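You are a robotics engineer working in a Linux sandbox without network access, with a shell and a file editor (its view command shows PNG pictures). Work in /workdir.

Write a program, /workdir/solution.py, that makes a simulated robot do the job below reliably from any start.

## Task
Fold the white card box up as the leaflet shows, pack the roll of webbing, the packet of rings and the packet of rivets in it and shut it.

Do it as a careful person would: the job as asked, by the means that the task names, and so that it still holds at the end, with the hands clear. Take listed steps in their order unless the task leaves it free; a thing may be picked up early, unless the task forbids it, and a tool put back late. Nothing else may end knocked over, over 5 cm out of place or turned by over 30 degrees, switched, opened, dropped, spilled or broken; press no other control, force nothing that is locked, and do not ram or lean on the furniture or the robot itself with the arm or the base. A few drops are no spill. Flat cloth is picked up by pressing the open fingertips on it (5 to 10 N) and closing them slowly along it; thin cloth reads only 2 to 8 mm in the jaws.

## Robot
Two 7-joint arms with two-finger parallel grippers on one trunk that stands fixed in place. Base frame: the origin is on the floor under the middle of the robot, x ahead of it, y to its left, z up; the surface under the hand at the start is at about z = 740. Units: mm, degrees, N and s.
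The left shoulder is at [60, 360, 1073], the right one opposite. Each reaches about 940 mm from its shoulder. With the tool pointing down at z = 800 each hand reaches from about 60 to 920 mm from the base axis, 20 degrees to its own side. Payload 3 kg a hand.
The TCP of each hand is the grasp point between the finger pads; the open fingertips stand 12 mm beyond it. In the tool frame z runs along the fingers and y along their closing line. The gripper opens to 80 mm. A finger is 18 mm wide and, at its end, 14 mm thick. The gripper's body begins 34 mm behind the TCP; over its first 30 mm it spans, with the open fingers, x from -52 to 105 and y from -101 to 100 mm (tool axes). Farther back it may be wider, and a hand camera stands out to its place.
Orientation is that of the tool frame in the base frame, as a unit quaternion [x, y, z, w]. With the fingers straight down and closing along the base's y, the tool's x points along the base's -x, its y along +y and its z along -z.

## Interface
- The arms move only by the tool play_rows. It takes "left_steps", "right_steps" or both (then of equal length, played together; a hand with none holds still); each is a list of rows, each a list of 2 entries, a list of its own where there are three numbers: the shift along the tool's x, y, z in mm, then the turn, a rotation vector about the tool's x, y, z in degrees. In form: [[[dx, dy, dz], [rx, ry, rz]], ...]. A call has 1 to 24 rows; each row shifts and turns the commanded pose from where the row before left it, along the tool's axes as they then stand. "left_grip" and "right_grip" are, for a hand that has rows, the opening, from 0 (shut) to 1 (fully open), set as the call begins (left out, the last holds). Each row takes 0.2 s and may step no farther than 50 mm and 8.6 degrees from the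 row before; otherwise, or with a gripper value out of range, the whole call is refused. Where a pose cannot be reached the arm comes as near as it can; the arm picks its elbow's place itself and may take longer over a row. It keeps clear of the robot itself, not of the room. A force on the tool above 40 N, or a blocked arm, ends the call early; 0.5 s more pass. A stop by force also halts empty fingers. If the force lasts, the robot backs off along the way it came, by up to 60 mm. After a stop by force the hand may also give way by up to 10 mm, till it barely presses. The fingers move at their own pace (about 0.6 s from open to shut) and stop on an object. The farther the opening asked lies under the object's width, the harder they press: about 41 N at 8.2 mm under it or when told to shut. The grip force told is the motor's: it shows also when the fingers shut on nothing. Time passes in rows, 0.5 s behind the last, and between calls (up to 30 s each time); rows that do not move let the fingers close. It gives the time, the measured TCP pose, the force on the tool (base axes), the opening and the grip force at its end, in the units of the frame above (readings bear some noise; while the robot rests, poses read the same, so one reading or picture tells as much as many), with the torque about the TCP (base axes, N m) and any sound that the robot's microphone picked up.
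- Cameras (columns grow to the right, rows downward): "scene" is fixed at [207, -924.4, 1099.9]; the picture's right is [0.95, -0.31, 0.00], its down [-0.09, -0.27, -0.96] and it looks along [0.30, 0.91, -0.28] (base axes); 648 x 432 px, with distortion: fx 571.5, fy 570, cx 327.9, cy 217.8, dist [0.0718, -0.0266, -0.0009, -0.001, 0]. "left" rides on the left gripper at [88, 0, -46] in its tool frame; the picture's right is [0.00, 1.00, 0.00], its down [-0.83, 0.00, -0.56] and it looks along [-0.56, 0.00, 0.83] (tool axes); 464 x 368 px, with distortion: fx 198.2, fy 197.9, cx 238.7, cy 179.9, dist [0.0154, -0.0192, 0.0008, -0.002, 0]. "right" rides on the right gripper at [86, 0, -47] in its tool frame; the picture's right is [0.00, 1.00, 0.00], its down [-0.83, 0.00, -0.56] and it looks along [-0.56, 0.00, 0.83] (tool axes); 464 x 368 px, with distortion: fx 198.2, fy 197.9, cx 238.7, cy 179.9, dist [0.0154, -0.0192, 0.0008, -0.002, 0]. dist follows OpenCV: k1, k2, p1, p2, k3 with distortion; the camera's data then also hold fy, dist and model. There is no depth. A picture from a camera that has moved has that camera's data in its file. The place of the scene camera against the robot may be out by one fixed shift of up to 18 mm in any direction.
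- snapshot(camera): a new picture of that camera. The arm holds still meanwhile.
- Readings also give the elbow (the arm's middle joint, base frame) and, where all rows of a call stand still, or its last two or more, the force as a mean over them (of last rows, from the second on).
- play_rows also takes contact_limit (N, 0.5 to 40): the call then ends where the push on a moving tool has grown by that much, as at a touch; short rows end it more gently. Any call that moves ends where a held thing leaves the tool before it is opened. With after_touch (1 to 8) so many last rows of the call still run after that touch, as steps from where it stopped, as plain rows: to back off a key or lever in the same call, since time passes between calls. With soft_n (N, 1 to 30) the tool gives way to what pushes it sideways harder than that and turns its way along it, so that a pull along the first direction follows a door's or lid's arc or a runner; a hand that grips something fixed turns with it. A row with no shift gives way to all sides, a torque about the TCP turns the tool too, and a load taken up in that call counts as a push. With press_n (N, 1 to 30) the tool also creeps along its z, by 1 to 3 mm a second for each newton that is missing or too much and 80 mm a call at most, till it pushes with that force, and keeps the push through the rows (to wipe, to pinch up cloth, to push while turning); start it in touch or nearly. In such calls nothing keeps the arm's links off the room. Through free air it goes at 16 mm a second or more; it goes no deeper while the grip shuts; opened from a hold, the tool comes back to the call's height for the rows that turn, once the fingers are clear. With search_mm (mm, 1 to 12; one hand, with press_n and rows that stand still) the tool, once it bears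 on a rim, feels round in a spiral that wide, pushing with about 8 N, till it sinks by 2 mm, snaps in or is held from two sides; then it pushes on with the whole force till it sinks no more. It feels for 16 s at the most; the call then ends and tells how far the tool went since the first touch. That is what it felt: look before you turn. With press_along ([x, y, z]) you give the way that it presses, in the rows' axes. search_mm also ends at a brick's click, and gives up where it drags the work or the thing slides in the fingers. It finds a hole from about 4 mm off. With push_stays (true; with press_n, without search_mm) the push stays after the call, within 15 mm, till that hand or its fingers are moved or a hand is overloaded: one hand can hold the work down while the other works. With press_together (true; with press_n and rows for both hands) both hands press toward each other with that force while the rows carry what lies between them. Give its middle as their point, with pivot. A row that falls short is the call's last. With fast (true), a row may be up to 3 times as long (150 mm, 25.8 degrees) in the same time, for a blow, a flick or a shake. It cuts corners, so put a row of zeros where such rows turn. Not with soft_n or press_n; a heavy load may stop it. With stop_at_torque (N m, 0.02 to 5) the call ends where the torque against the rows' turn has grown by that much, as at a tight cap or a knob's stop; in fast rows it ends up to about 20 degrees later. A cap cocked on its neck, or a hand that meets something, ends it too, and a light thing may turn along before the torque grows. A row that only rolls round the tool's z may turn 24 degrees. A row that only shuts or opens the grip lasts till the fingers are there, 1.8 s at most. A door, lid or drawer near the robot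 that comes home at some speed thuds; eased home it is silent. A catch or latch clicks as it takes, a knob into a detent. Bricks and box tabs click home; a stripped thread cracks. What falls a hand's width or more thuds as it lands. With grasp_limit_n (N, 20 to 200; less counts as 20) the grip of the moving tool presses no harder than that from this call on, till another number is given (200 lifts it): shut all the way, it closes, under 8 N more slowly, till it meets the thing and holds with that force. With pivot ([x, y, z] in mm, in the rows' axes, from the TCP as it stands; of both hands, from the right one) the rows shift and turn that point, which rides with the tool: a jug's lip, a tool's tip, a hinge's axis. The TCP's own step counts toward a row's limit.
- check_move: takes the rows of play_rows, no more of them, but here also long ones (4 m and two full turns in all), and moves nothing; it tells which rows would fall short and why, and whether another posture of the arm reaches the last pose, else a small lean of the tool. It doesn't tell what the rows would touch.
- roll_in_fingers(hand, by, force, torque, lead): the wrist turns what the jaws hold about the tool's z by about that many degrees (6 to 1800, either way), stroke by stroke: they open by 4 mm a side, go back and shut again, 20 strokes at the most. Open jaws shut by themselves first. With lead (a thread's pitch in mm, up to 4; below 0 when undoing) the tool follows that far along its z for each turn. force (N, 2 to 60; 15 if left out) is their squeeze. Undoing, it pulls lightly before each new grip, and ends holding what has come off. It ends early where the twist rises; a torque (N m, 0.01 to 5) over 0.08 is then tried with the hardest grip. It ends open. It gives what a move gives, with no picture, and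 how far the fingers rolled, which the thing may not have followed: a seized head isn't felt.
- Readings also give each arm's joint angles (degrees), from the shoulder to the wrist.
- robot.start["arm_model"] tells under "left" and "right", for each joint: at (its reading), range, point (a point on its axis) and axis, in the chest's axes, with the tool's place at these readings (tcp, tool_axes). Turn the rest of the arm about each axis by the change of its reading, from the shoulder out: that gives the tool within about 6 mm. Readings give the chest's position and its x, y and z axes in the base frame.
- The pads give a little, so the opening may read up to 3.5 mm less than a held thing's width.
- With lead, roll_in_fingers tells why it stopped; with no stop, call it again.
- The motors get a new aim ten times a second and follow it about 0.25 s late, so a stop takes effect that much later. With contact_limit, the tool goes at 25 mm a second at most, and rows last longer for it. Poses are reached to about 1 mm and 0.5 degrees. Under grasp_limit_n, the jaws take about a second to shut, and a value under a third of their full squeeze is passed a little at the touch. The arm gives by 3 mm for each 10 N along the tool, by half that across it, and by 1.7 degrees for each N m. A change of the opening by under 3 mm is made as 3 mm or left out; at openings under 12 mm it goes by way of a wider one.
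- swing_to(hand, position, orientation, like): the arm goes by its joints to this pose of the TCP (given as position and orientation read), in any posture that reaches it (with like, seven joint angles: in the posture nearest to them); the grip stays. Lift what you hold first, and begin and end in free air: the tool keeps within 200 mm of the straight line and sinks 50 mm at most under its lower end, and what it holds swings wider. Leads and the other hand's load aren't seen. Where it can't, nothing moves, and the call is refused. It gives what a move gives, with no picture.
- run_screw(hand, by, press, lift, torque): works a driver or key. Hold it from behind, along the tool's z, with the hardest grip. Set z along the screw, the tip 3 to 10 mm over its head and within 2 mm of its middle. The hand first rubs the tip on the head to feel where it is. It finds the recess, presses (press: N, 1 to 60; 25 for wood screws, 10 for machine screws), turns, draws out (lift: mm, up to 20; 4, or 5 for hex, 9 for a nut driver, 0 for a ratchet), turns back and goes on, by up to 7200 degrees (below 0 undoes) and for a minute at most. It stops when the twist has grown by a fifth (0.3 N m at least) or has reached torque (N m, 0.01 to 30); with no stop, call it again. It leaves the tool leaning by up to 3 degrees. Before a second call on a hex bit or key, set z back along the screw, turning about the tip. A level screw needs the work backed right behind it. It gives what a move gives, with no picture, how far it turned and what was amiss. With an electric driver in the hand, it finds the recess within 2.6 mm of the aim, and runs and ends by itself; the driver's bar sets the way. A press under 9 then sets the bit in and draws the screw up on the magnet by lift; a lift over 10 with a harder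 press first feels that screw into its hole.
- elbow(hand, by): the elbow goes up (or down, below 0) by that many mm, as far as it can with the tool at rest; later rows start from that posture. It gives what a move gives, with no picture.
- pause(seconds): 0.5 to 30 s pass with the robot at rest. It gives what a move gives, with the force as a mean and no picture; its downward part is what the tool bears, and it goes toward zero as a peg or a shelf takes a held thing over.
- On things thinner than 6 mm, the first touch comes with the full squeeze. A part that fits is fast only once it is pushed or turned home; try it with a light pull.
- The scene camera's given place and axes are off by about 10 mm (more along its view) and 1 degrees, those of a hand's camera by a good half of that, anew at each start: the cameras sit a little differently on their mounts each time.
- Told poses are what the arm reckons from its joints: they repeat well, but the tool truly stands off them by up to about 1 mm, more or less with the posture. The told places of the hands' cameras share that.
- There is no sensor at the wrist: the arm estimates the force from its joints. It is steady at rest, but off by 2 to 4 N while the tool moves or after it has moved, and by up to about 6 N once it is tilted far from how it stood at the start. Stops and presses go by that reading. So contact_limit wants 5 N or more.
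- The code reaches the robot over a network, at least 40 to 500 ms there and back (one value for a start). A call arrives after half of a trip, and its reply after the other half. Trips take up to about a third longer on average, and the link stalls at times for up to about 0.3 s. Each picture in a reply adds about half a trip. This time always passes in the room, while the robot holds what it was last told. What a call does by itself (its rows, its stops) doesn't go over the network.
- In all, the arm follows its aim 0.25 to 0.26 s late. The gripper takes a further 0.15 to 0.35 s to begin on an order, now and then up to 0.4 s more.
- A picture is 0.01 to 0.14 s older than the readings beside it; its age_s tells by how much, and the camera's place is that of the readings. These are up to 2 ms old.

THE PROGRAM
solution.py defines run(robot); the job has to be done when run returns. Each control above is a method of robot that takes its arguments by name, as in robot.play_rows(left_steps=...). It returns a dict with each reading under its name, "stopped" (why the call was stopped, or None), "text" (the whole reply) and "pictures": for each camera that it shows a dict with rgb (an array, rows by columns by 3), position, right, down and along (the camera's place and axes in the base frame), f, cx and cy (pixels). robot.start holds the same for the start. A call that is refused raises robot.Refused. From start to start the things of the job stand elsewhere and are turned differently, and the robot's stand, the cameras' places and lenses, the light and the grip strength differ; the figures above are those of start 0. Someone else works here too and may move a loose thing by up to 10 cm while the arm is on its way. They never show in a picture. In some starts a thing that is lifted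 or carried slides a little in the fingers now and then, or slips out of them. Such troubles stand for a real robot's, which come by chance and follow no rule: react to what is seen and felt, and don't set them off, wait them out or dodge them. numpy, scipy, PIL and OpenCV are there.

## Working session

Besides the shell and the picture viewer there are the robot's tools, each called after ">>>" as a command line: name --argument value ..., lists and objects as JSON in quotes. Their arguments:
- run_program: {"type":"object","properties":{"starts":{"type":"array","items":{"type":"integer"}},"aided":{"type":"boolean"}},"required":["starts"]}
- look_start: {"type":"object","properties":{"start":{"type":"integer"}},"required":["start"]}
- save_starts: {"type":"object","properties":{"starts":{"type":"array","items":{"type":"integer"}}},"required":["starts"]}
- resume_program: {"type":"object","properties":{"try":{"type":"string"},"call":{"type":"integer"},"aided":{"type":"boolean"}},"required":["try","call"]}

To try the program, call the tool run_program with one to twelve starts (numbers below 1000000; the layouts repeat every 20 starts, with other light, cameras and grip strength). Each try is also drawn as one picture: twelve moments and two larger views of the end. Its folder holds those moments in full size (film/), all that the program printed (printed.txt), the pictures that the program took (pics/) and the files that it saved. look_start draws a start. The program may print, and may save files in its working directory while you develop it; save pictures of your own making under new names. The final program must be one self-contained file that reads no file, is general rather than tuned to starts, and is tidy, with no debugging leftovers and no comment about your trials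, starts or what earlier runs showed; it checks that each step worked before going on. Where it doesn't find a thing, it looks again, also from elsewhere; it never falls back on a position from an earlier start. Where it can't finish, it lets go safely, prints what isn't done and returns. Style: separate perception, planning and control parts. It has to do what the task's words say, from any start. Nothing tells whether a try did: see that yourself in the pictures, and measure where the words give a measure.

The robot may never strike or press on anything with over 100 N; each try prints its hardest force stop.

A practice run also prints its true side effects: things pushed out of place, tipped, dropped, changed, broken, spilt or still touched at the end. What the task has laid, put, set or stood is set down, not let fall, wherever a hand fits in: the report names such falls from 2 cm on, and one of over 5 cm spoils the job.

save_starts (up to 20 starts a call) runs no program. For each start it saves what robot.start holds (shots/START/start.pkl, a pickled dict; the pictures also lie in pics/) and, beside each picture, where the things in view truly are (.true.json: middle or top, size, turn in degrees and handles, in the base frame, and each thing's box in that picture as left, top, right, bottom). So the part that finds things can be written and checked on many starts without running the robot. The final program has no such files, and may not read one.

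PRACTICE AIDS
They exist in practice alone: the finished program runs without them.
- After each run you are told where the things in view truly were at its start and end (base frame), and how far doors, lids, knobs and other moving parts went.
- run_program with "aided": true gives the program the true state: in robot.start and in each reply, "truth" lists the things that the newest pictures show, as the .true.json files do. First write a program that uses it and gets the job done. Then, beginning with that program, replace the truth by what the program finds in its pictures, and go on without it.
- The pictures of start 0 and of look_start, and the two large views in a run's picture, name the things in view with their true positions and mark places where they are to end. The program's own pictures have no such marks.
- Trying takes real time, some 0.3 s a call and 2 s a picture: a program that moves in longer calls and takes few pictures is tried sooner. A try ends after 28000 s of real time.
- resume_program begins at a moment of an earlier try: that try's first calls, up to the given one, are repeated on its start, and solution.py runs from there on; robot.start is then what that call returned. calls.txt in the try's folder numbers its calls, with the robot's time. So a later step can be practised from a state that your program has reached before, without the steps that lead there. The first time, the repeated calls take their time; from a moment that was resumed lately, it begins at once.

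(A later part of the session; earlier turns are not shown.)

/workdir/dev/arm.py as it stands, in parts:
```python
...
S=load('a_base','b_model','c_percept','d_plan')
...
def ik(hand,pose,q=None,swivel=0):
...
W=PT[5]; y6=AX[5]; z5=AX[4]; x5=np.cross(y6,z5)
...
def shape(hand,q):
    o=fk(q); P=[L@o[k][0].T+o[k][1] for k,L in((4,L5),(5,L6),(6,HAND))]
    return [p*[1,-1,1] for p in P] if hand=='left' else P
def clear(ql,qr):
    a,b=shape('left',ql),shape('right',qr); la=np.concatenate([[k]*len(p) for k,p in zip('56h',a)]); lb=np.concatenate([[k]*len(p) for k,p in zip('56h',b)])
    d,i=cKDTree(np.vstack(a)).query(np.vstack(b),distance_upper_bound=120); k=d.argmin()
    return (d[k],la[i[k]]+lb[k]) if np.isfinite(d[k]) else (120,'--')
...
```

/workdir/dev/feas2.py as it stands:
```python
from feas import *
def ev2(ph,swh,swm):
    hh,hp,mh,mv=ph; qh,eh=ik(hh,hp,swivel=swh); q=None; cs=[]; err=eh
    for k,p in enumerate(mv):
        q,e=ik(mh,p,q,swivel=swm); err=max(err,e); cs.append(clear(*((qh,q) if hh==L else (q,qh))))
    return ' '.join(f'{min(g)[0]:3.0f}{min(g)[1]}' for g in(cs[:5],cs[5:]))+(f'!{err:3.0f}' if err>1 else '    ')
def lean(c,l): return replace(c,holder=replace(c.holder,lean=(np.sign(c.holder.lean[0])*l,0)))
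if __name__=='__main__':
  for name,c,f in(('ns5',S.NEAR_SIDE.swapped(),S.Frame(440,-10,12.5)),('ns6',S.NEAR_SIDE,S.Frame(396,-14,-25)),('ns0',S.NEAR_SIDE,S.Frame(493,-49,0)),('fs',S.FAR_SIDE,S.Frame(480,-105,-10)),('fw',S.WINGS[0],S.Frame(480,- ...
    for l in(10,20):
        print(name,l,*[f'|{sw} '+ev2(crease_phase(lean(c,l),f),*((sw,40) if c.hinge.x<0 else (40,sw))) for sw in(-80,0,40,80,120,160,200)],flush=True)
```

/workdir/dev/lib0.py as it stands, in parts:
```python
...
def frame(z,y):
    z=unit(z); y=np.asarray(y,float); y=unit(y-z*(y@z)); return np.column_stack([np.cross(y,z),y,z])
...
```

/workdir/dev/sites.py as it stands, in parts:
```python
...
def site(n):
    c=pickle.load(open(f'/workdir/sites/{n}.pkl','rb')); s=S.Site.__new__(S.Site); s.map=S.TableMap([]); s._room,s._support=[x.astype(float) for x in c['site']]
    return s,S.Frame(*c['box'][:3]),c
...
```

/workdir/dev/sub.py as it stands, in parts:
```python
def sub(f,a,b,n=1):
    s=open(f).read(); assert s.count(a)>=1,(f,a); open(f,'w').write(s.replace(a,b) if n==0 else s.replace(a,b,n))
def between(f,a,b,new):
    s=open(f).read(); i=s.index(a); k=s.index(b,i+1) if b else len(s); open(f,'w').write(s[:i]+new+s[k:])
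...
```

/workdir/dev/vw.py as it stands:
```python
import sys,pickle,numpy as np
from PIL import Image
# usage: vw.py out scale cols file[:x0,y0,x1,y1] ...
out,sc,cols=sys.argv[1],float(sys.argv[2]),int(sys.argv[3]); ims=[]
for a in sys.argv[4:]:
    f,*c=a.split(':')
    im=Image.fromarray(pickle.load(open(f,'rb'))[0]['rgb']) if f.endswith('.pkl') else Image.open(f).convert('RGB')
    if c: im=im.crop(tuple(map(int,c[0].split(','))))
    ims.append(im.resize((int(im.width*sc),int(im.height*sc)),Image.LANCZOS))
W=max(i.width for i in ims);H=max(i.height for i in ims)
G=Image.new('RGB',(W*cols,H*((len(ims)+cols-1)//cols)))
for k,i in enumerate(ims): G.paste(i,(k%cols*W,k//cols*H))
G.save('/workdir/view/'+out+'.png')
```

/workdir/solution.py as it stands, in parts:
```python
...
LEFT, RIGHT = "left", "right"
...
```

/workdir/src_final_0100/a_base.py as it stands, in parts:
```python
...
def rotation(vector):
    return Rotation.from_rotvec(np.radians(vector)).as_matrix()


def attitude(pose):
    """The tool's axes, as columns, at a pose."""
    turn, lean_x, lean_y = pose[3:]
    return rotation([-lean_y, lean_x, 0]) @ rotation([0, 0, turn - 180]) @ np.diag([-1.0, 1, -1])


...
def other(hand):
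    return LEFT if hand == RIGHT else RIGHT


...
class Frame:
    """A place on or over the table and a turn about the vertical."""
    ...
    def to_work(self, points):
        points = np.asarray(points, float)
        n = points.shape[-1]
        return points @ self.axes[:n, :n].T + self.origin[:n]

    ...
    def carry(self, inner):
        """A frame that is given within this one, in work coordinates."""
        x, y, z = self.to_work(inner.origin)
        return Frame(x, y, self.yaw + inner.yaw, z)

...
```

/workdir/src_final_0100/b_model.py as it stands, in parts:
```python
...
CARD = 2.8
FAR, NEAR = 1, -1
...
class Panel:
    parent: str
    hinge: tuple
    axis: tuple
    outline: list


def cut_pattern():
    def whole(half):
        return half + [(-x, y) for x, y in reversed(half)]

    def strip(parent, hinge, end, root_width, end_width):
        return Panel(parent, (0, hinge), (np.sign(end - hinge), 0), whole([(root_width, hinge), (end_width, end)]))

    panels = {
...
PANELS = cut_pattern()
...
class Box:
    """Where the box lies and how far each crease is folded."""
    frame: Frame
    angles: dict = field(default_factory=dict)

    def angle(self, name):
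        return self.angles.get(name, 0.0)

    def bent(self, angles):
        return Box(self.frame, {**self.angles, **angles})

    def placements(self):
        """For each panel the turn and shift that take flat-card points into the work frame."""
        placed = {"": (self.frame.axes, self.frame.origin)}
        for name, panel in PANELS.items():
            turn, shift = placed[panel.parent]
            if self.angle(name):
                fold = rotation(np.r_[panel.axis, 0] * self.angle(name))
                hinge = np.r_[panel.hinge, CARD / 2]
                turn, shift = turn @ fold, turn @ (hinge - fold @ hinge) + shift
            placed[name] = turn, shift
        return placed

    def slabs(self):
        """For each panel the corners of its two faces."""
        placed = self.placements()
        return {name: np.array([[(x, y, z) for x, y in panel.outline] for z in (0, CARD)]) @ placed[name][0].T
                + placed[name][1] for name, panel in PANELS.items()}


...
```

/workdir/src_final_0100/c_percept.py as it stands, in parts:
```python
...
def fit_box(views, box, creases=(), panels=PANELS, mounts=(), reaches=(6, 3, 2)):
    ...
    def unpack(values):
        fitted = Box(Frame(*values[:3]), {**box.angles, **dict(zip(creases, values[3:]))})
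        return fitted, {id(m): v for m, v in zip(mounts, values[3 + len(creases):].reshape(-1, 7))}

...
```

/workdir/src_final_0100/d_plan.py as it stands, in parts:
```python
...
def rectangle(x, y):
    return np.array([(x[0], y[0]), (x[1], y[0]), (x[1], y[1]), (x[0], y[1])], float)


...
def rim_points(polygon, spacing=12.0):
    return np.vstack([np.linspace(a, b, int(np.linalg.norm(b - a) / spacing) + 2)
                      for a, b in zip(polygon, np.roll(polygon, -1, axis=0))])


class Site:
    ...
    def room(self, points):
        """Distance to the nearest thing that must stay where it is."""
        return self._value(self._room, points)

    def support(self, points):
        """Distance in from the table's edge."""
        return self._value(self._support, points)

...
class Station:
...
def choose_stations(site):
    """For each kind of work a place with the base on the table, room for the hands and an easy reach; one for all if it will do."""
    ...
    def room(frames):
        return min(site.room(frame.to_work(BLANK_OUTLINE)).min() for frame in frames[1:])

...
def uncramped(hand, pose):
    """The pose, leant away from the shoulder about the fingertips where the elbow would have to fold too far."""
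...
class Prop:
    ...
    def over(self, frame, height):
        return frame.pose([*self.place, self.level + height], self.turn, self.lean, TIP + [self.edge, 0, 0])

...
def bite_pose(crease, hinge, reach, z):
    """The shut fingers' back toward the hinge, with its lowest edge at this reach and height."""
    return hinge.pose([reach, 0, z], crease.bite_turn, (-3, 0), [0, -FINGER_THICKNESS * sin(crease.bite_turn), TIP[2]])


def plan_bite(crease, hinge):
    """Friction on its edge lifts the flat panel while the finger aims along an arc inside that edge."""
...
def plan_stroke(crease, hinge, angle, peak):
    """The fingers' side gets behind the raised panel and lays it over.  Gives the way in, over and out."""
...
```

>>> resume_program --try "099_start0" --call 239 --aided true

```text
start 0: the program ran to its end; ended at 672 s after 34 calls; force stops 0; side effects: none; picture: runs/110_start0/film.png
truly, at the start (base frame, mm): white card box middle [493.0, -49.0, 741.0], turned 0.0 degrees; roll of webbing middle [401.0, -391.0, 750.0], turned 9.0 degrees; white card box inside top [493.0, -48.0, 743.0], turned 0.0 degrees; packet of rings middle [683.0, -334.0, 750.0], turned 109.0 degrees; packet of rivets middle [546.0, 404.0, 750.0], turned -165.0 degrees; white card box lid middle [493.0, 170.0, 741.0], turned to 0.0 degrees (shut 90.0, open 0.0); white card box back wall middle [493.0, 63.0, 741.0], turned to -0.0 degrees (shut 90.0, open 0.0); white card box right lid wing middle [600.0, 173.0, 741.0], turned to 0.0 degrees (shut 90.0, open 0.0); white card box right back ear middle [610.0, 62.0, 741.0], turned to 0.0 degrees (shut 90.0, open 0.0); white card box left lid wing middle [386.0, 173.0, 741.0], turned to 0.0 degrees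 (shut 90.0, open 0.0); white card box lid flap middle [494.0, 272.0, 741.0], turned to 0.0 degrees (shut 90.0, open 0.0); white card box left back ear middle [376.0, 63.0, 741.0], turned to 0.0 degrees (shut 90.0, open 0.0); white card box inner wall middle [492.0, -219.0, 741.0], turned to -0.0 degrees (shut 90.0, open 0.0); white card box right side middle [610.0, -50.0, 741.0], turned to 0.0 degrees (shut 90.0, open 0.0); white card box wall top middle [492.0, -191.0, 741.0], turned to -0.0 degrees (shut 90.0, open 0.0); white card box front wall middle [493.0, -162.0, 741.0], turned to -0.0 degrees (shut 90.0, open 0.0)
truly, at the end (base frame, mm): white card box middle [468.0, -84.0, 793.0], turned -11.0 degrees; roll of webbing middle [407.0, -463.0, 750.0], turned 9.0 degrees; white card box inside top [468.0, -82.0, 793.0], turned -11.0 degrees; packet of rings middle [683.0, -334.0, 750.0], turned 109.0 degrees; packet of rivets middle [546.0, 404.0, 750.0], turned -165.0 degrees; white card box wall top middle [461.0, -119.0, 885.0], turned to 74.5 degrees (shut 90.0, open 0.0); white card box inner wall middle [459.0, -130.0, 863.0], turned to 104.4 degrees (shut 90.0, open 0.0); white card box front wall middle [458.0, -137.0, 865.0], turned to 89.7 degrees (shut 90.0, open 0.0); white card box left front ear middle [397.0, -123.0, 863.0], turned to 89.6 degrees (shut 90.0, open 0.0); white card box right side middle [561.0, -86.0, 814.0], turned to 89.4 degrees (shut 90.0, open 0.0); white card box left side middle [381.0, -52.0, 814.0], turned to 90.1 degrees (shut 90.0, open 0.0); white card box right back ear middle [545.0, -14.0, 763.0], turned to 87.6 degrees (shut 90.0, open 0.0); white card box left back ear middle [421.0, 9.0, 763.0], turned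 to 87.8 degrees (shut 90.0, open 0.0); white card box back wall middle [486.0, 10.0, 742.0], turned to 36.9 degrees (shut 90.0, open 0.0); white card box lid middle [505.0, 115.0, 742.0], turned to -0.4 degrees (shut 90.0, open 0.0); white card box right lid wing middle [611.0, 99.0, 742.0], turned to 0.1 degrees (shut 90.0, open 0.0)
truly, parts that move: white card box lid turns from 90 (shut) to 0 (open) degrees: 0 at the start, -0.4 to 5.9 on the way, -0.4 at the end; white card box back wall turns from 90 (shut) to 0 (open) degrees: -0 at the start, -0.1 to 88.6 on the way, 36.9 at the end; white card box right lid wing turns from 90 (shut) to 0 (open) degrees: 0 at the start, 0 to 0.1 on the way, 0.1 at the end; white card box right back ear turns from 90 (shut) to 0 (open) degrees: 0 at the start, -53.9 to 163.6 on the way, 87.6 at the end; white card box left lid wing turns from 90 (shut) to 0 (open) degrees: 0 at the start, 0 to 0.3 on the way, 0.3 at the end; white card box lid flap turns from 90 (shut) to 0 (open) degrees: 0 at the start, 0 to 0 on the way, 0 at the end; white card box left back ear turns from 90 (shut) to 0 (open) degrees: 0 at the start, -48.4 to 164.8 on the way, 87.8 at the end; white card box inner wall turns from 90 (shut) to 0 (open) degrees: -0 at the start, -0 to 133.6 on the way, 104.4 at the end
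g [-0.3  0.2 -0.2 -0.2  0.1 -0. ] F [0.1, 0.0, 0.5] q [ 40.  46.  16.  97. -18.  39.  54.]
10 bw=6 l=3 fw=90 r=79 tilt 9 bw [486.0, 9.0, 743.0] lid [506.0, 114.0, 741.0] gap 9.2 lag [ 0.   0.4  0.3 -0.1 -0.  -0.2] F [-0.1, -0.4, 0.4] q [ 32.  42.  22. 105. -13.  30.  48.]
20 bw=12 l=6 fw=90 r=79 tilt 18 bw [486.0, 10.0, 744.0] lid [506.0, 115.0, 742.0] gap 9.2 lag [-0.3 -0.   0.6 -0.4  0.  -0.5] F [0.8, -0.8, 1.4] q [ 20.  39.  31. 113.  -7.  22.  39.]
35 bw=28 l=5 fw=90 r=79 tilt 33 bw [486.0, 13.0, 744.0] lid [506.0, 118.0, 741.0] gap 9.2 lag [-0.1 -0.1 -0.2 -0.1 -0.2 -0.3] F [0.5, -1.7, 1.5] q [ -2.  42.  51. 122.   0.  12.  24.]
50 bw=45 l=3 fw=90 r=79 tilt 48 bw [486.0, 13.0, 743.0] lid [506.0, 118.0, 742.0] gap 9.2 lag [ 0.2 -0.3 -0.5  0.1 -0.2 -0.2] F [0.2, -0.8, 2.0] q [-24.  54.  67. 130.   0.   7.  12.]
65 bw=63 l=0 fw=90 r=78 tilt 63 bw [486.0, 12.0, 742.0] lid [506.0, 118.0, 742.0] gap 9.2 lag [-0.3 -0.1 -0.9 -0.  -0.1 -0.1] F [1.2, -2.2, 1.8] q [-40.  71.  74. 134.  -2.   9.   1.]
80 bw=78 l=-0 fw=90 r=78 tilt 78 bw [486.0, 12.0, 741.0] lid [506.0, 117.0, 742.0] gap 9.2 lag [-0.2 -0.2  0.6 -0.3  0.3 -0.2] F [0.4, -1.2, 8.4] q [-53.  88.  74. 136.  -4.  17.  -9.]
90 bw=88 l=-0 fw=90 r=77 tilt 88 bw [486.0, 12.0, 741.0] lid [506.0, 117.0, 741.0] gap 9.2 lag [-0.   0.6  1.2 -0.5  0.6  0. ] F [3.4, 1.4, 10.7] q [-59.  94.  73. 135.   6.  25. -23.]
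70 bw=69 l=-0 fw=90 r=77 tilt 69 bw [486.0, 11.0, 741.0] lid [506.0, 116.0, 741.0] gap 9.2 lag [-0.3  0.3 -0.1 -0.1  0.2  0.1] F [2.9, -0.1, 6.9] q [-43.  73.  75. 135.  11.  11. -13.]
55 bw=54 l=-0 fw=90 r=76 tilt 54 bw [486.0, 11.0, 741.0] lid [505.0, 116.0, 742.0] gap 9.0 lag [-0.2 -0.3 -1.3 -0.   0.1  0. ] F [1.2, -1.1, 4.6] q [-29.  57.  70. 131.  14.   8.  -3.]
46 bw=45 l=-0 fw=90 r=76 tilt 45 bw [486.0, 10.0, 742.0] lid [505.0, 115.0, 742.0] gap 9.0 lag [-0.3 -0.  -1.3 -0.  -0.1  0.1] F [2.7, -0.7, 2.7] q [-17.  47.  63. 128.  15.   8.   4.]
open bw=37 l=-0 fw=90 r=74 tilt 37 bw [486.0, 10.0, 742.0] lid [505.0, 115.0, 742.0] gap 44.0 lag [-0.3  0.2 -1.2 -0.   0.   0.2] F [1.8, -0.5, 0.3] q [-17.  48.  63. 128.  15.   8.   4.]
out bw=37 l=-0 fw=90 r=74 tilt 37 bw [486.0, 10.0, 742.0] lid [505.0, 115.0, 742.0] gap 44.0 lag [-0.3 -0.4 -2.6 -0.  -0.1  0.1] F [2.1, -1.5, -0.1] q [-30.  42.  71. 132.  16.  14.   4.]
later bw=37 l=-0 fw=90 r=74 tilt 37 bw [486.0, 10.0, 742.0] lid [505.0, 115.0, 742.0] gap 44.0 lag [-0.2 -0.3 -2.7 -0.  -0.1  0.2] F [2.0, -1.2, -0.1] q [-30.  42.  71. 132.  16.  14.   4.]
```

View /workdir/runs/110_start0/film.png

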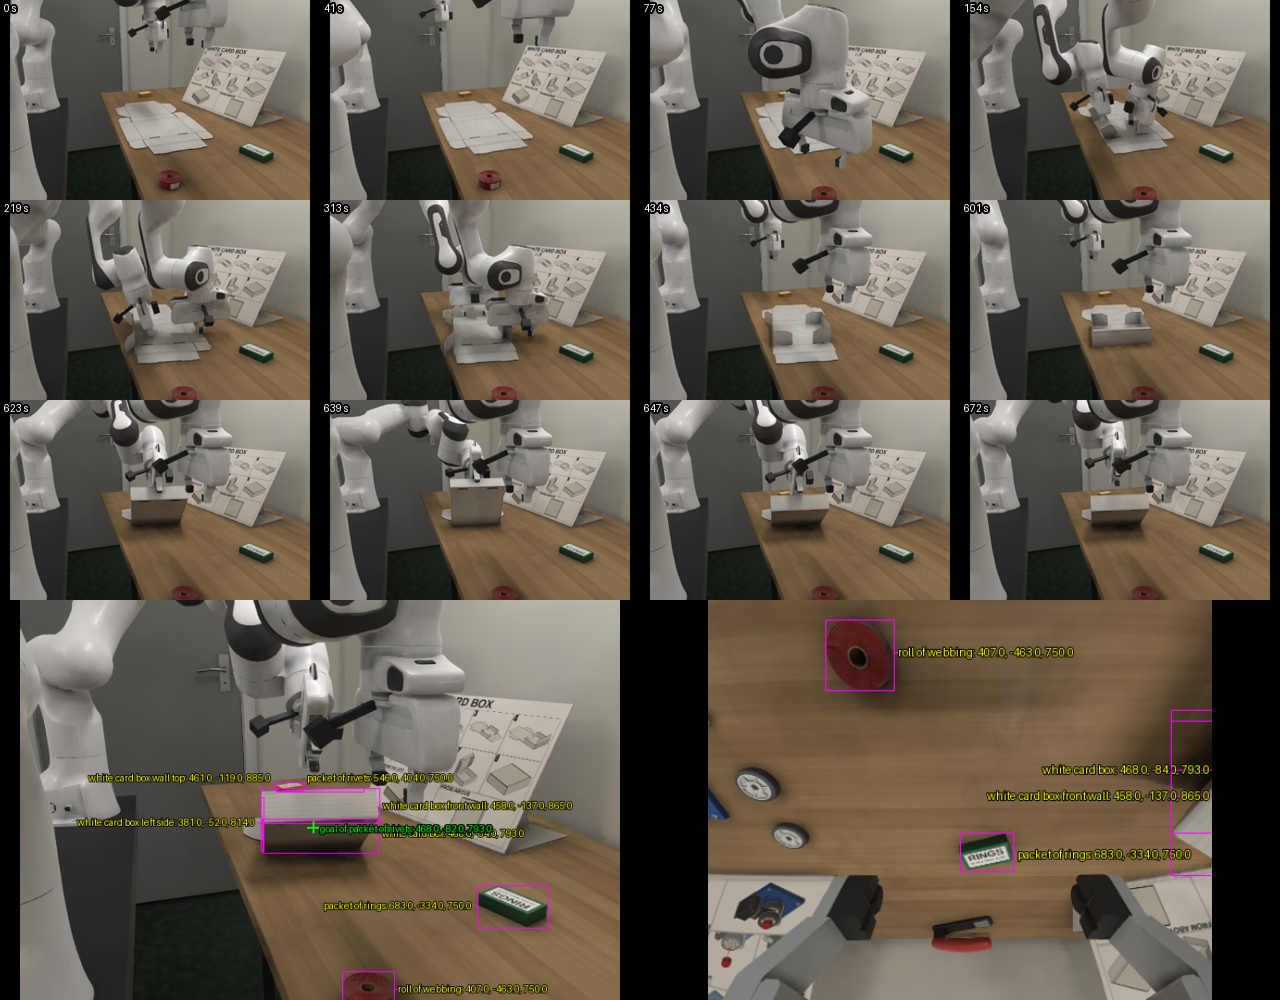

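```bash
cd /workdir; cp dev/final_0100.py solution.py
cat dev/sites.py dev/pt.py dev/sub.py; ls sites
```

```text
from arm import *
import cv2
def site(n):
    c=pickle.load(open(f'/workdir/sites/{n}.pkl','rb')); s=S.Site.__new__(S.Site); s.map=S.TableMap([]); s._room,s._support=[x.astype(float) for x in c['site']]
    return s,S.Frame(*c['box'][:3]),c
def tile(n,frames=(),polys=()):
    s,f,c=site(n); im=np.full(s._room.shape+(3,),255,np.uint8); im[s._support>0]=(200,225,240); im[s._room<0]=(40,40,40)
    def poly(P,col): cv2.polylines(im,[s.map.cells(P).round().astype(np.int32)],True,col)
    for p in S.Box(f).slabs().values(): poly(p[0],(150,150,150))
    for k,w in enumerate(frames):
        for p in S.Box(w).slabs().values(): poly(p[0],[(255,0,0),(0,150,0),(0,0,255)][k%3])
    for P in polys: poly(P,(200,0,200))
    for v in c['loose'].values(): cv2.circle(im,tuple(s.map.cells(np.array(v[:2])).round().astype(int).tolist()),8,(0,0,220),1)
    im=np.ascontiguousarray(im[:225,20:380][::-1,::-1]); cv2.putText(im,str(n),(4,20),0,.7,(0,0,255),2); return im
def sheet(T,cols=4):
    T=T+[T[0]*0]*(-len(T)%cols); cv2.imwrite('/workdir/view/a.png',np.vstack([np.hstack(T[i:i+cols]) for i in range(0,len(T),cols)]))
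if __name__=='__main__':
    T=[]
    for n in range(20):
        s,f,c=site(n); W=S.choose_stations(s); print(n,[(w.x,w.y,w.yaw) for w in W.values()]); T.append(tile(n,list(W.values()),[w.to_work(z) for k,w in W.items() for z in (k.zones or S.HAND_ZONE)]))
    sheet(T)
import pickle,sys,time,json,numpy as np
np.set_printoptions(precision=2,suppress=True,linewidth=200)
def load(*names):
    ns={'__name__':'sol'}; import types; m=types.ModuleType('sol'); sys.modules['sol']=m
    exec(compile(''.join(open(f'/workdir/src/{n}.py').read() for n in names),'sol','exec'),m.__dict__); return m
S=load('a_base','b_model','c_percept')
from scipy.spatial.transform import Rotation as Rot
def pose_of(rep,k,m=1):
    M=np.diag([1.,m,1]); p=M@np.array(rep[k+'_position'],float)-[0,0,740]; R=M@Rot.from_quat(rep[k+'_orientation']).as_matrix()@M
    u=-R[:,2]; t=np.hypot(*u[:2]); l=u[:2]/max(t,1e-9)*np.degrees(np.arctan2(t,u[2]))
    x=S.rotation([-l[1],l[0],0]).T@R[:,0]; return np.r_[p,S.bearing(x),l]
def view(f,mounts,m=1):
    p,t,rep=pickle.load(open(f,'rb'))
    if 'left_position' not in rep:
        n=f.split('/')[-1][:-4]; k='left' if n[0]=='l' or n[1]=='L' else 'right'
        R=np.array([p['right'],p['down'],p['along']]).T@np.array([[0,1,0],[-.828,0,-.561],[-.561,0,.828]])
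        rep={k+'_position':p['position']-R@[86,0,-46],k+'_orientation':Rot.from_matrix(R).as_quat(),k+'_finger_gap':80 if n in('l1','r1','cL0','cF0') else 0}
    else: k=min(('left','right'),key=lambda k:np.linalg.norm(np.array(rep[k+'_position'])-p['position']))
    v=S.View(p,pose_of(rep,k,m),rep[k+'_finger_gap'],m,mounts[k]); v.truth={x['name']:x for x in (t.get('things',t) if isinstance(t,dict) else t or [])}; return v
def draw(v,box=None,sc=2,reach=3):
    import cv2
    im=v.rgb.copy(); im[~v.usable]*=.5; im=cv2.resize(im.astype(np.uint8),None,fx=sc,fy=sc,interpolation=cv2.INTER_CUBIC)
    if box:
        for c in box.slabs().values(): cv2.polylines(im,[(((v.project(c[1])+.5)*sc-.5)*16).astype(np.int32)],True,(0,120,255),1,cv2.LINE_AA,4)
        for p in S.match_outline(v,box,reach).found: cv2.circle(im,tuple(((p+.5)*sc-.5).round().astype(int)),1,(255,0,0),-1)
    return im
def save(ims,cols,name='a'):
    from PIL import Image
    h,w=ims[0].shape[:2]; G=np.zeros((h*((len(ims)+cols-1)//cols),w*cols,3),np.uint8)
    for k,i in enumerate(ims): G[k//cols*h:k//cols*h+i.shape[0],k%cols*w:k%cols*w+i.shape[1]]=i
    Image.fromarray(G).save(f'/workdir/view/{name}.png')
def vload(f):
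    d=pickle.load(open(f,'rb')); v=S.View(d['pic'],d['pose'],d['gap'],d['mirror'],d['mount']); v.d=d
    v.box=d['box'] and S.Box(S.Frame(*d['box'][:3]),d['box'][3]); v.true=d['angles']; return v
def sub(f,a,b,n=1):
    s=open(f).read(); assert s.count(a)>=1,(f,a); open(f,'w').write(s.replace(a,b) if n==0 else s.replace(a,b,n))
def between(f,a,b,new):
    s=open(f).read(); i=s.index(a); k=s.index(b,i+1) if b else len(s); open(f,'w').write(s[:i]+new+s[k:])
A,B,V,P,C,J,G=['/workdir/src/'+n+'.py' for n in('a_base','b_model','c_percept','d_plan','e_control','f_job','g_run')]
0.pkl
1.pkl
10.pkl
11.pkl
12.pkl
13.pkl
14.pkl
15.pkl
16.pkl
17.pkl
18.pkl
19.pkl
2.pkl
3.pkl
4.pkl
5.pkl
6.pkl
7.pkl
8.pkl
9.pkl
```

```bash
cd /workdir/dev; cat arm.py; python sites.py; cat > t8.py <<'EOF'
from sites import *
for n in range(20):
    s,f,c=site(n); W=S.choose_stations(s); w=W[S.NEAR_WORK]
    print(n,'edge near tray',round(float(s.support(w.to_work([(0,0)]))[0])),'room far',round(float(s.room(w.to_work(S.rim_points(S.rectangle((0,1),(-200,330))))).min())),{k:np.round(v[:2]).astype(int).tolist() for k,v in c['loose'].items()})
EOF
python t8.py
```

```text
"""offline arm model: IK with upright elbow, rough link shapes"""
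import sys,pickle,numpy as np
sys.path.insert(0,'/workdir/dev')
from pt import load
from scipy.optimize import least_squares
from scipy.spatial import cKDTree
S=load('a_base','b_model','c_percept','d_plan')
AM=pickle.load(open('/workdir/shots/0/start.pkl','rb'))['arm_model']['right']
AX=np.array(AM['axis']); AX/=np.linalg.norm(AX,axis=1)[:,None]; PT=np.array(AM['point'])+[0,0,333]; Q0=np.array(AM['at']); RG=np.array(AM['range'])
TCP=np.array(AM['tcp'])+[0,0,333]; TA=np.array(AM['tool_axes']).T
def rod(a,t):
    K=np.array([[0,-a[2],a[1]],[a[2],0,-a[0]],[-a[1],a[0],0]]); return np.eye(3)+np.sin(t)*K+(1-np.cos(t))*K@K
def fk(q):
    R=np.eye(3); t=np.zeros(3); out=[]
    for a,p,d in zip(AX,PT,np.radians(q-Q0)):
        r=rod(a,d); t=R@(p-r@p)+t; R=R@r; out.append((R,t))
    return out
def M(pose): return pose*[1,-1,1,-1,1,-1]+[0,0,0,360,0,0]
def ik(hand,pose,q=None,swivel=0):
    if hand=='left': pose=M(pose)
    A=S.attitude(pose)
    def f(q):
        o=fk(q); R,t=o[6]; E=o[2][0]@PT[3]+o[2][1]-PT[0]; W=o[4][0]@PT[5]+o[4][1]-PT[0]
        n=np.array([-W[1],W[0],0])/np.hypot(*W[:2]); D=(R@TA)@A.T
        return np.r_[R@TCP+t-pose[:3],200*(D-np.eye(3)).ravel(),.02*(E@n+swivel)]
    if q is None:
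        b=S.bearing(pose[:2]-PT[0,:2]); q=np.array([b,25,0,125,0,30,np.clip(b-(pose[3]-180),-200,110)])
    else: q=np.r_[q[:6],np.clip(S.bearing(pose[:2]-PT[0,:2])-(pose[3]-180),-200,110)]
    r=least_squares(f,np.clip(q,RG[:,0]+2.1,RG[:,1]-2.1),bounds=(RG[:,0]+2,RG[:,1]-2),xtol=1e-4,ftol=1e-4,max_nfev=40)
    return r.x,np.linalg.norm(r.fun[:-1])
def cyl(c,a,r,l0,l1,d=7):
    a=S.unit(a); u=S.unit(np.cross(a,[.3,.5,.8])); v=np.cross(a,u); P=[]
    for rr,ls in [(r,np.linspace(l0,l1,int(abs(l1-l0)/d)+2))]+[(x,(l0,l1)) for x in np.arange(0.1,r,d)]:
        th=np.linspace(0,2*np.pi,int(6.3*rr/d)+1,endpoint=False)
        for l in ls: P.append(c+l*a+rr*(np.outer(np.cos(th),u)+np.outer(np.sin(th),v)))
    return np.vstack(P)
def boxp(c,A,lo,hi,d=7):
    g=np.stack(np.meshgrid(*[np.linspace(a,b,int((b-a)/d)+2) for a,b in zip(lo,hi)],indexing='ij'),-1).reshape(-1,3)
    return c+g[((g==lo)|(g==hi)).any(1)]@A.T
W=PT[5]; y6=AX[5]; z5=AX[4]; x5=np.cross(y6,z5)
L5=np.vstack([cyl(W,y6,50,45,115),cyl(W,y6,35,115,128),boxp(W,np.c_[x5,y6,z5],[-35,60,-150],[35,112,0]),boxp(W,np.c_[x5,y6,z5],[-40,30,-220],[40,85,-150]),cyl(W,z5,55,-330,-200)])
L6=np.vstack([cyl(W,y6,48,-50,45),cyl(PT[6],AX[6],44,-189,-55)])
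HAND=np.vstack([cyl(PT[6],AX[6],44,-55,0),boxp(TCP,TA,[-32,-101,-100],[32,101,-34]),boxp(TCP,TA,[32,-20,-70],[105,20,-34]),boxp(TCP,TA,[-52,-20,-64],[-32,20,-34])])
def shape(hand,q):
    o=fk(q); P=[L@o[k][0].T+o[k][1] for k,L in((4,L5),(5,L6),(6,HAND))]
    return [p*[1,-1,1] for p in P] if hand=='left' else P
def clear(ql,qr):
    a,b=shape('left',ql),shape('right',qr); la=np.concatenate([[k]*len(p) for k,p in zip('56h',a)]); lb=np.concatenate([[k]*len(p) for k,p in zip('56h',b)])
    d,i=cKDTree(np.vstack(a)).query(np.vstack(b),distance_upper_bound=120); k=d.argmin()
    return (d[k],la[i[k]]+lb[k]) if np.isfinite(d[k]) else (120,'--')
if __name__=='__main__':
    ql=np.array([24.9,33.3,11.8,125.1,1.0,28.2,-132.9]); qr=np.array([29.1,16.8,17.8,153.4,-14.4,14.0,-42.1])
    for q in(ql,qr): R,t=fk(q)[6]; print(R@TCP+t)
    print(clear(ql,qr),clear(ql,np.array([31.8,16.9,15.7,153.6,-12.4,13.5,-43.3])))
    f=S.Frame(440,-10,12.5); c=S.NEAR_SIDE.swapped(); q1,e=ik('left',c.holder.over(f,0)); print(q1,e)
    for p in S.plan_bite(c,f.carry(c.hinge))[0][::3]: q2,e=ik('right',p); print(q2,round(e,1),clear(q1,q2))
0 [(470, -105.0, -10.0), (470, -105.0, -10.0), (445, -105.0, -10.0)]
1 [(440, -105.0, -5.0), (375, -105.0, -5.0), (350, -105.0, -10.0)]
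2 [(500, -105.0, -10.0), (500, -105.0, -10.0), (455, -105.0, -10.0)]
3 [(485, -105.0, -5.0), (485, -105.0, -5.0), (445, -105.0, -5.0)]
4 [(465, -105.0, -10.0), (465, -105.0, -10.0), (425, -105.0, -10.0)]
5 [(405, -105.0, -10.0), (375, -105.0, -10.0), (345, -105.0, -5.0)]
6 [(425, -105.0, -5.0), (380, -105.0, -10.0), (350, -105.0, -10.0)]
7 [(550, -105.0, -10.0), (550, -105.0, -10.0), (520, -105.0, -10.0)]
8 [(535, -105.0, -10.0), (495, -105.0, -10.0), (490, -105.0, -5.0)]
9 [(450, -105.0, -10.0), (370, -105.0, -10.0), (375, -105.0, -10.0)]
10 [(460, -105.0, -5.0), (400, -105.0, -10.0), (370, -105.0, -10.0)]
11 [(460, -105.0, -5.0), (395, -105.0, -5.0), (395, -105.0, -5.0)]
12 [(500, -105.0, -10.0), (500, -105.0, -10.0), (465, -105.0, -10.0)]
13 [(475, -105.0, -10.0), (430, -105.0, -10.0), (410, -105.0, -10.0)]
14 [(465, -105.0, -5.0), (410, -105.0, -10.0), (400, -105.0, -5.0)]
15 [(480, -105.0, -10.0), (480, -105.0, -10.0), (450, -105.0, -10.0)]
16 [(415, -105.0, -5.0), (415, -105.0, -5.0), (350, -105.0, -10.0)]
17 [(500, -105.0, -10.0), (500, -105.0, -10.0), (465, -105.0, -10.0)]
18 [(445, -105.0, -10.0), (415, -105.0, -10.0), (400, -105.0, -5.0)]
19 [(590, -105.0, -10.0), (590, -105.0, -10.0), (585, -195.0, -5.0)]
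0 edge near tray 146 room far 169 {0: [402, -392], 1: [684, -335], 2: [545, 406]}
1 edge near tray 220 room far 190 {0: [528, -435], 1: [298, -446], 2: [321, 281]}
2 edge near tray 176 room far 225 {0: [733, -374], 1: [556, -488], 2: [637, 241]}
3 edge near tray 161 room far 200 {0: [453, -477], 1: [568, -291], 2: [559, 406]}
4 edge near tray 189 room far 202 {0: [356, 366], 1: [471, 268], 2: [664, -387]}
5 edge near tray 181 room far 187 {0: [361, -284], 1: [472, -335], 2: [574, 431]}
6 edge near tray 201 room far 181 {0: [352, -341], 1: [509, -336], 2: [310, 305]}
7 edge near tray 178 room far 220 {0: [550, 556], 1: [829, 370], 2: [476, -284]}
8 edge near tray 163 room far 206 {0: [697, -321], 1: [611, -428], 2: [595, 432]}
9 edge near tray 226 room far 185 {0: [370, -407], 1: [595, -337], 2: [371, 302]}
10 edge near tray 236 room far 190 {0: [361, -245], 1: [588, -316], 2: [396, 378]}
11 edge near tray 188 room far 187 {0: [444, -420], 1: [584, -396], 2: [589, 401]}
12 edge near tray 176 room far 222 {0: [669, -335], 1: [515, -488], 2: [565, 258]}
13 edge near tray 199 room far 201 {0: [401, -493], 1: [603, -535], 2: [582, 287]}
14 edge near tray 189 room far 189 {0: [370, -346], 1: [647, -287], 2: [655, 346]}
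15 edge near tray 156 room far 186 {0: [356, 402], 1: [664, 358], 2: [404, -215]}
16 edge near tray 191 room far 181 {0: [290, -288], 1: [439, -358], 2: [506, 380]}
17 edge near tray 176 room far 210 {0: [617, -355], 1: [521, -223], 2: [713, 371]}
18 edge near tray 169 room far 185 {0: [355, -502], 1: [679, -363], 2: [410, 237]}
19 edge near tray 122 room far 250 {0: [612, -278], 1: [662, -436], 2: [634, 394]}
```

View /workdir/view/a.png

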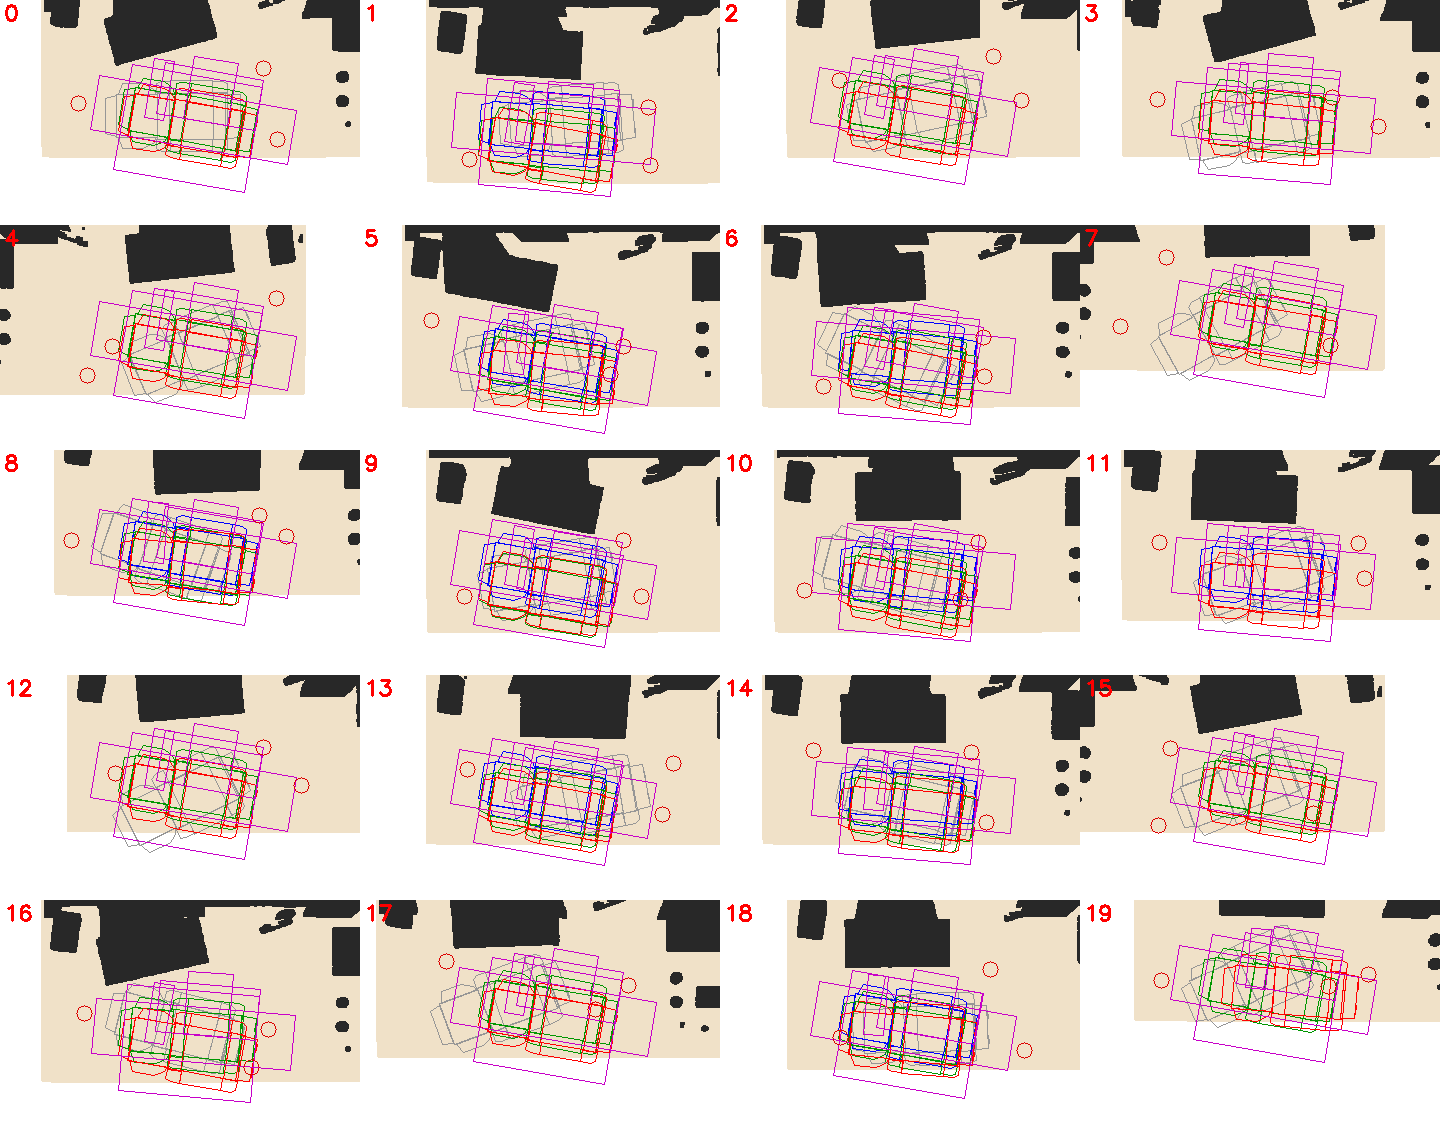

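```bash
cd /workdir/dev
cat > p1.py <<'EOF'
from sub import *
sub(B,'''    """Where the box lies and how far each crease is folded."""
    frame: Frame
    angles: dict = field(default_factory=dict)
''','''    """Where the box lies and how far each crease is folded.  On its back, it rests on the lid with the tray in the air."""
    frame: Frame
    angles: dict = field(default_factory=dict)
    on_back: bool = False
''')
between(B,'    def bent(self','    def slabs','''    def bent(self, angles):
        return replace(self, angles={**self.angles, **angles})

    @property
    def tilt(self):
        return self.angle("back wall") if self.on_back else 0.0

    def placements(self):
        """For each panel the turn and shift that take flat-card points into the work frame."""
        placed = {"": PANELS["back wall"].folded(-self.tilt, self.frame.axes, self.frame.origin)}
        for name, panel in PANELS.items():
            placed[name] = panel.folded(self.angle(name), *placed[panel.parent])
        return placed

''')
sub(B,'''    outline: list

''','''    outline: list

    def folded(self, angle, turn, shift):
        """Its turn and shift at this angle of its crease, from those of its parent."""
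        if not angle:
            return turn, shift
        fold, hinge = rotation(np.r_[self.axis, 0] * angle), np.r_[self.hinge, CARD / 2]
        return turn @ fold, turn @ (hinge - fold @ hinge) + shift

''')
sub(V,'fitted = Box(Frame(*values[:3]), {**box.angles, **dict(zip(creases, values[3:]))})','fitted = replace(box.bent(dict(zip(creases, values[3:]))), frame=Frame(*values[:3]))')
EOF
python p1.py; cat feas3.py | head -40
cat > t9.py <<'EOF'
from sites import *
from dataclasses import replace
TRAY={'far side':89,'near side':89,'far front ear':89,'near front ear':89,'far back ear':88,'near back ear':88,'front wall':90,'rim':80,'inner wall':100}
def cloud(box,names):
    P=[]; pl=box.placements()
    for n in names:
        o=np.float32(S.PANELS[n].outline); lo,hi=o.min(0),o.max(0)
        q=[(x,y) for x in np.arange(lo[0],hi[0],5) for y in np.arange(lo[1],hi[1],5) if cv2.pointPolygonTest(o,(float(x),float(y)),False)>0]+list(S.rim_points(o,2))
        P.append(np.c_[np.array(q),np.full(len(q),1.4)]@pl[n][0].T+pl[n][1])
    return np.vstack(P)
def sdf(P,lo,hi):
    d=np.maximum(np.array(lo)-P,P-np.array(hi)); return np.linalg.norm(np.maximum(d,0),axis=-1)+np.minimum(d.max(-1),0)
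def hand_gap(p,P):
    Q=(P-p[:3])@S.attitude(p)
    return min(sdf(Q,*b).min() for b in (((-32,-101,-125),(32,101,-32)),((32,-20,-70),(105,20,-34)),((-52,-20,-64),(-32,20,-34))))-1.4
def check(c,f,tilt=40,swivel=0):
    box=S.Box(f,{**TRAY,'back wall':tilt},tilt>0); P=cloud(box,list(TRAY)+['base']); T=cKDTree(P)
    h=f.carry(c.hinge); o=S.other(c.hand); hp=S.uncramped(o,c.holder.over(f,0)); qh,_=ik(o,hp,swivel=swivel)
    out={'holder-tray':(round(hand_gap(hp,P)),round(T.query(np.vstack(shape(o,qh)[:2]))[0].min()))}
    a,b,d=S.plan_stroke(c,h,30,c.peak)
    for name,W in(('bite',[S.bite_pose(c,h,c.depth-18,0)]+S.plan_bite(c,h)[0][::4]),('stroke',(a+b)[::3]+d[-1:])):
        r=[]
        for p in W:
            p=S.uncramped(c.hand,p); q,e=ik(c.hand,p); cl=clear(*((q,qh) if c.hand=='left' else (qh,q)))
            r.append((hand_gap(p,P),T.query(np.vstack(shape(c.hand,q)[:2]))[0].min(),cl[0],cl[1]))
        out[name]=(round(min(x[0] for x in r)),round(min(x[1] for x in r)),round(min(x[2] for x in r)),min(r,key=lambda x:x[2])[3])
    return out
if __name__=='__main__':
  for c,F,sw in((S.FAR_WING,[S.Frame(345,-105,-5),S.Frame(445,-105,-10),S.Frame(585,-195,-5)],0),(S.NEAR_WING,[S.Frame(415,-105,-5),S.Frame(470,-105,-10),S.Frame(590,-105,-10)],0),(S.FLAP,[S.Frame(415,-105,-5),S.Frame(590,-105,-10)],0)):
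    for f in F: print(c.name,f.x,check(c,f,0),'\n      tipped',check(c,f,40))
EOF
python t9.py
```

```text
from feas2 import *
LAY=[(493,-49,0),(481,-182,4),(535,-139,12),(465,-39,13),(475,-110,23),(440,-10,12),(396,-14,-25),(582,99,29),(527,5,-19),(450,-105,10),(459,-1,-14),(478,-83,19),(486,-74,26),(481,-237,11),(443,-92,-13),(533,4,20),(429,-54,-14),(567,88,20),(443,-159,2),(678,-32,24),(500,150,-20),(500,150,5),(500,-180,-20)]
c=lean(S.NEAR_SIDE,18)
for n,l in enumerate(LAY):
    f=S.Frame(*l); print(n,l,*[f'|{"sw" if k else "pl"}{sw} '+ev2(crease_phase(c.swapped() if k else c,f),sw,40) for k in(0,1) for sw in(80,140)],flush=True)
def sw(c):
    d=c.swapped(); return replace(d,hinge=replace(d.hinge,y=d.hinge.y+460),holder=replace(d.holder,place=(d.holder.place[0],d.holder.place[1]+460)))
for l in((610,-105,-5),(610,-105,-10),(560,-105,-5),(560,-105,0),(610,-105,0)):
    print('fw',l,*[f'|{s} '+ev2(crease_phase(sw(lean(S.WINGS[0],18)),S.Frame(*l)),40,s) for s in(40,100,160)])
for l in((355,-105,-5),(355,-85,-5),(380,-105,-5)):
    print('nw',l,*[f'|{s} '+ev2(crease_phase(k(lean(S.WINGS[1],18)),S.Frame(*l)),s,40) for s in(100,160) for k in(lambda c:c,sw)])
far wing 345 {'holder-tray': (54, 142), 'bite': (32, 123, 5, 'h5'), 'stroke': (12, 123, 1, '65')} 
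      tipped {'holder-tray': (22, 130), 'bite': (9, 91, 5, 'h5'), 'stroke': (-7, 81, 1, '65')}
far wing 445 {'holder-tray': (54, 116), 'bite': (32, 123, 1, 'h5'), 'stroke': (12, 123, 1, '65')} 
      tipped {'holder-tray': (22, 98), 'bite': (9, 92, 1, 'h5'), 'stroke': (-7, 77, 1, '65')}
far wing 585 {'holder-tray': (54, 160), 'bite': (32, 125, 0, 'h5'), 'stroke': (12, 126, 0, '65')} 
      tipped {'holder-tray': (22, 144), 'bite': (9, 104, 0, 'h5'), 'stroke': (-7, 96, 0, '65')}
near wing 415 {'holder-tray': (8, 130), 'bite': (104, 162, 1, '65'), 'stroke': (69, 154, 0, '55')} 
      tipped {'holder-tray': (-3, 104), 'bite': (71, 147, 1, '65'), 'stroke': (36, 130, 0, '55')}
near wing 470 {'holder-tray': (8, 129), 'bite': (104, 162, 1, '65'), 'stroke': (69, 137, 0, '55')} 
      tipped {'holder-tray': (-3, 101), 'bite': (71, 147, 1, '65'), 'stroke': (36, 114, 0, '55')}
near wing 590 {'holder-tray': (8, 129), 'bite': (104, 162, 2, '65'), 'stroke': (69, 158, 1, '65')} 
      tipped {'holder-tray': (-3, 101), 'bite': (71, 148, 2, '65'), 'stroke': (36, 141, 1, '65')}
flap 415 {'holder-tray': (15, 123), 'bite': (149, 219, 16, 'hh'), 'stroke': (155, 176, 0, '55')} 
      tipped {'holder-tray': (15, 59), 'bite': (120, 199, 16, 'hh'), 'stroke': (128, 161, 0, '55')}
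flap 590 {'holder-tray': (15, 123), 'bite': (149, 183, 1, '55'), 'stroke': (155, 181, 1, '55')} 
      tipped {'holder-tray': (15, 63), 'bite': (120, 165, 1, '55'), 'stroke': (128, 166, 1, '55')}
```

```bash
cd /workdir; for s in 110 112; do f=($(ls runs/109_start$s/pics/*.png)); n=${#f[@]}; L=""; for k in $(seq 24 -1 13); do L="$L ${f[$((n-k))]}"; done; echo $L | xargs -n1 basename | tr '\n' ' '; echo; A="$A $L"; done; python dev/vw.py a 0.55 6 $A; grep -l -i "moved" runs/*/printed.txt | tr '\n' ' '
```

```text
364_left.png 392_left.png 397_right.png 419_left.png 423_right.png 430_right.png 435_right.png 437_right.png 449_right.png 451_right.png 461_right.png 463_right.png 
458_right.png 462_right.png 466_left.png 467_right.png 471_right.png 481_right.png 483_right.png 486_right.png 494_right.png 508_right.png 512_right.png 516_left.png 
runs/070_start4/printed.txt runs/071_start4/printed.txt runs/081_start13/printed.txt runs/099_start8/printed.txt runs/101_start17/printed.txt runs/108_start105/printed.txt runs/109_start110/printed.txt runs/109_start112/printed.txt 
```

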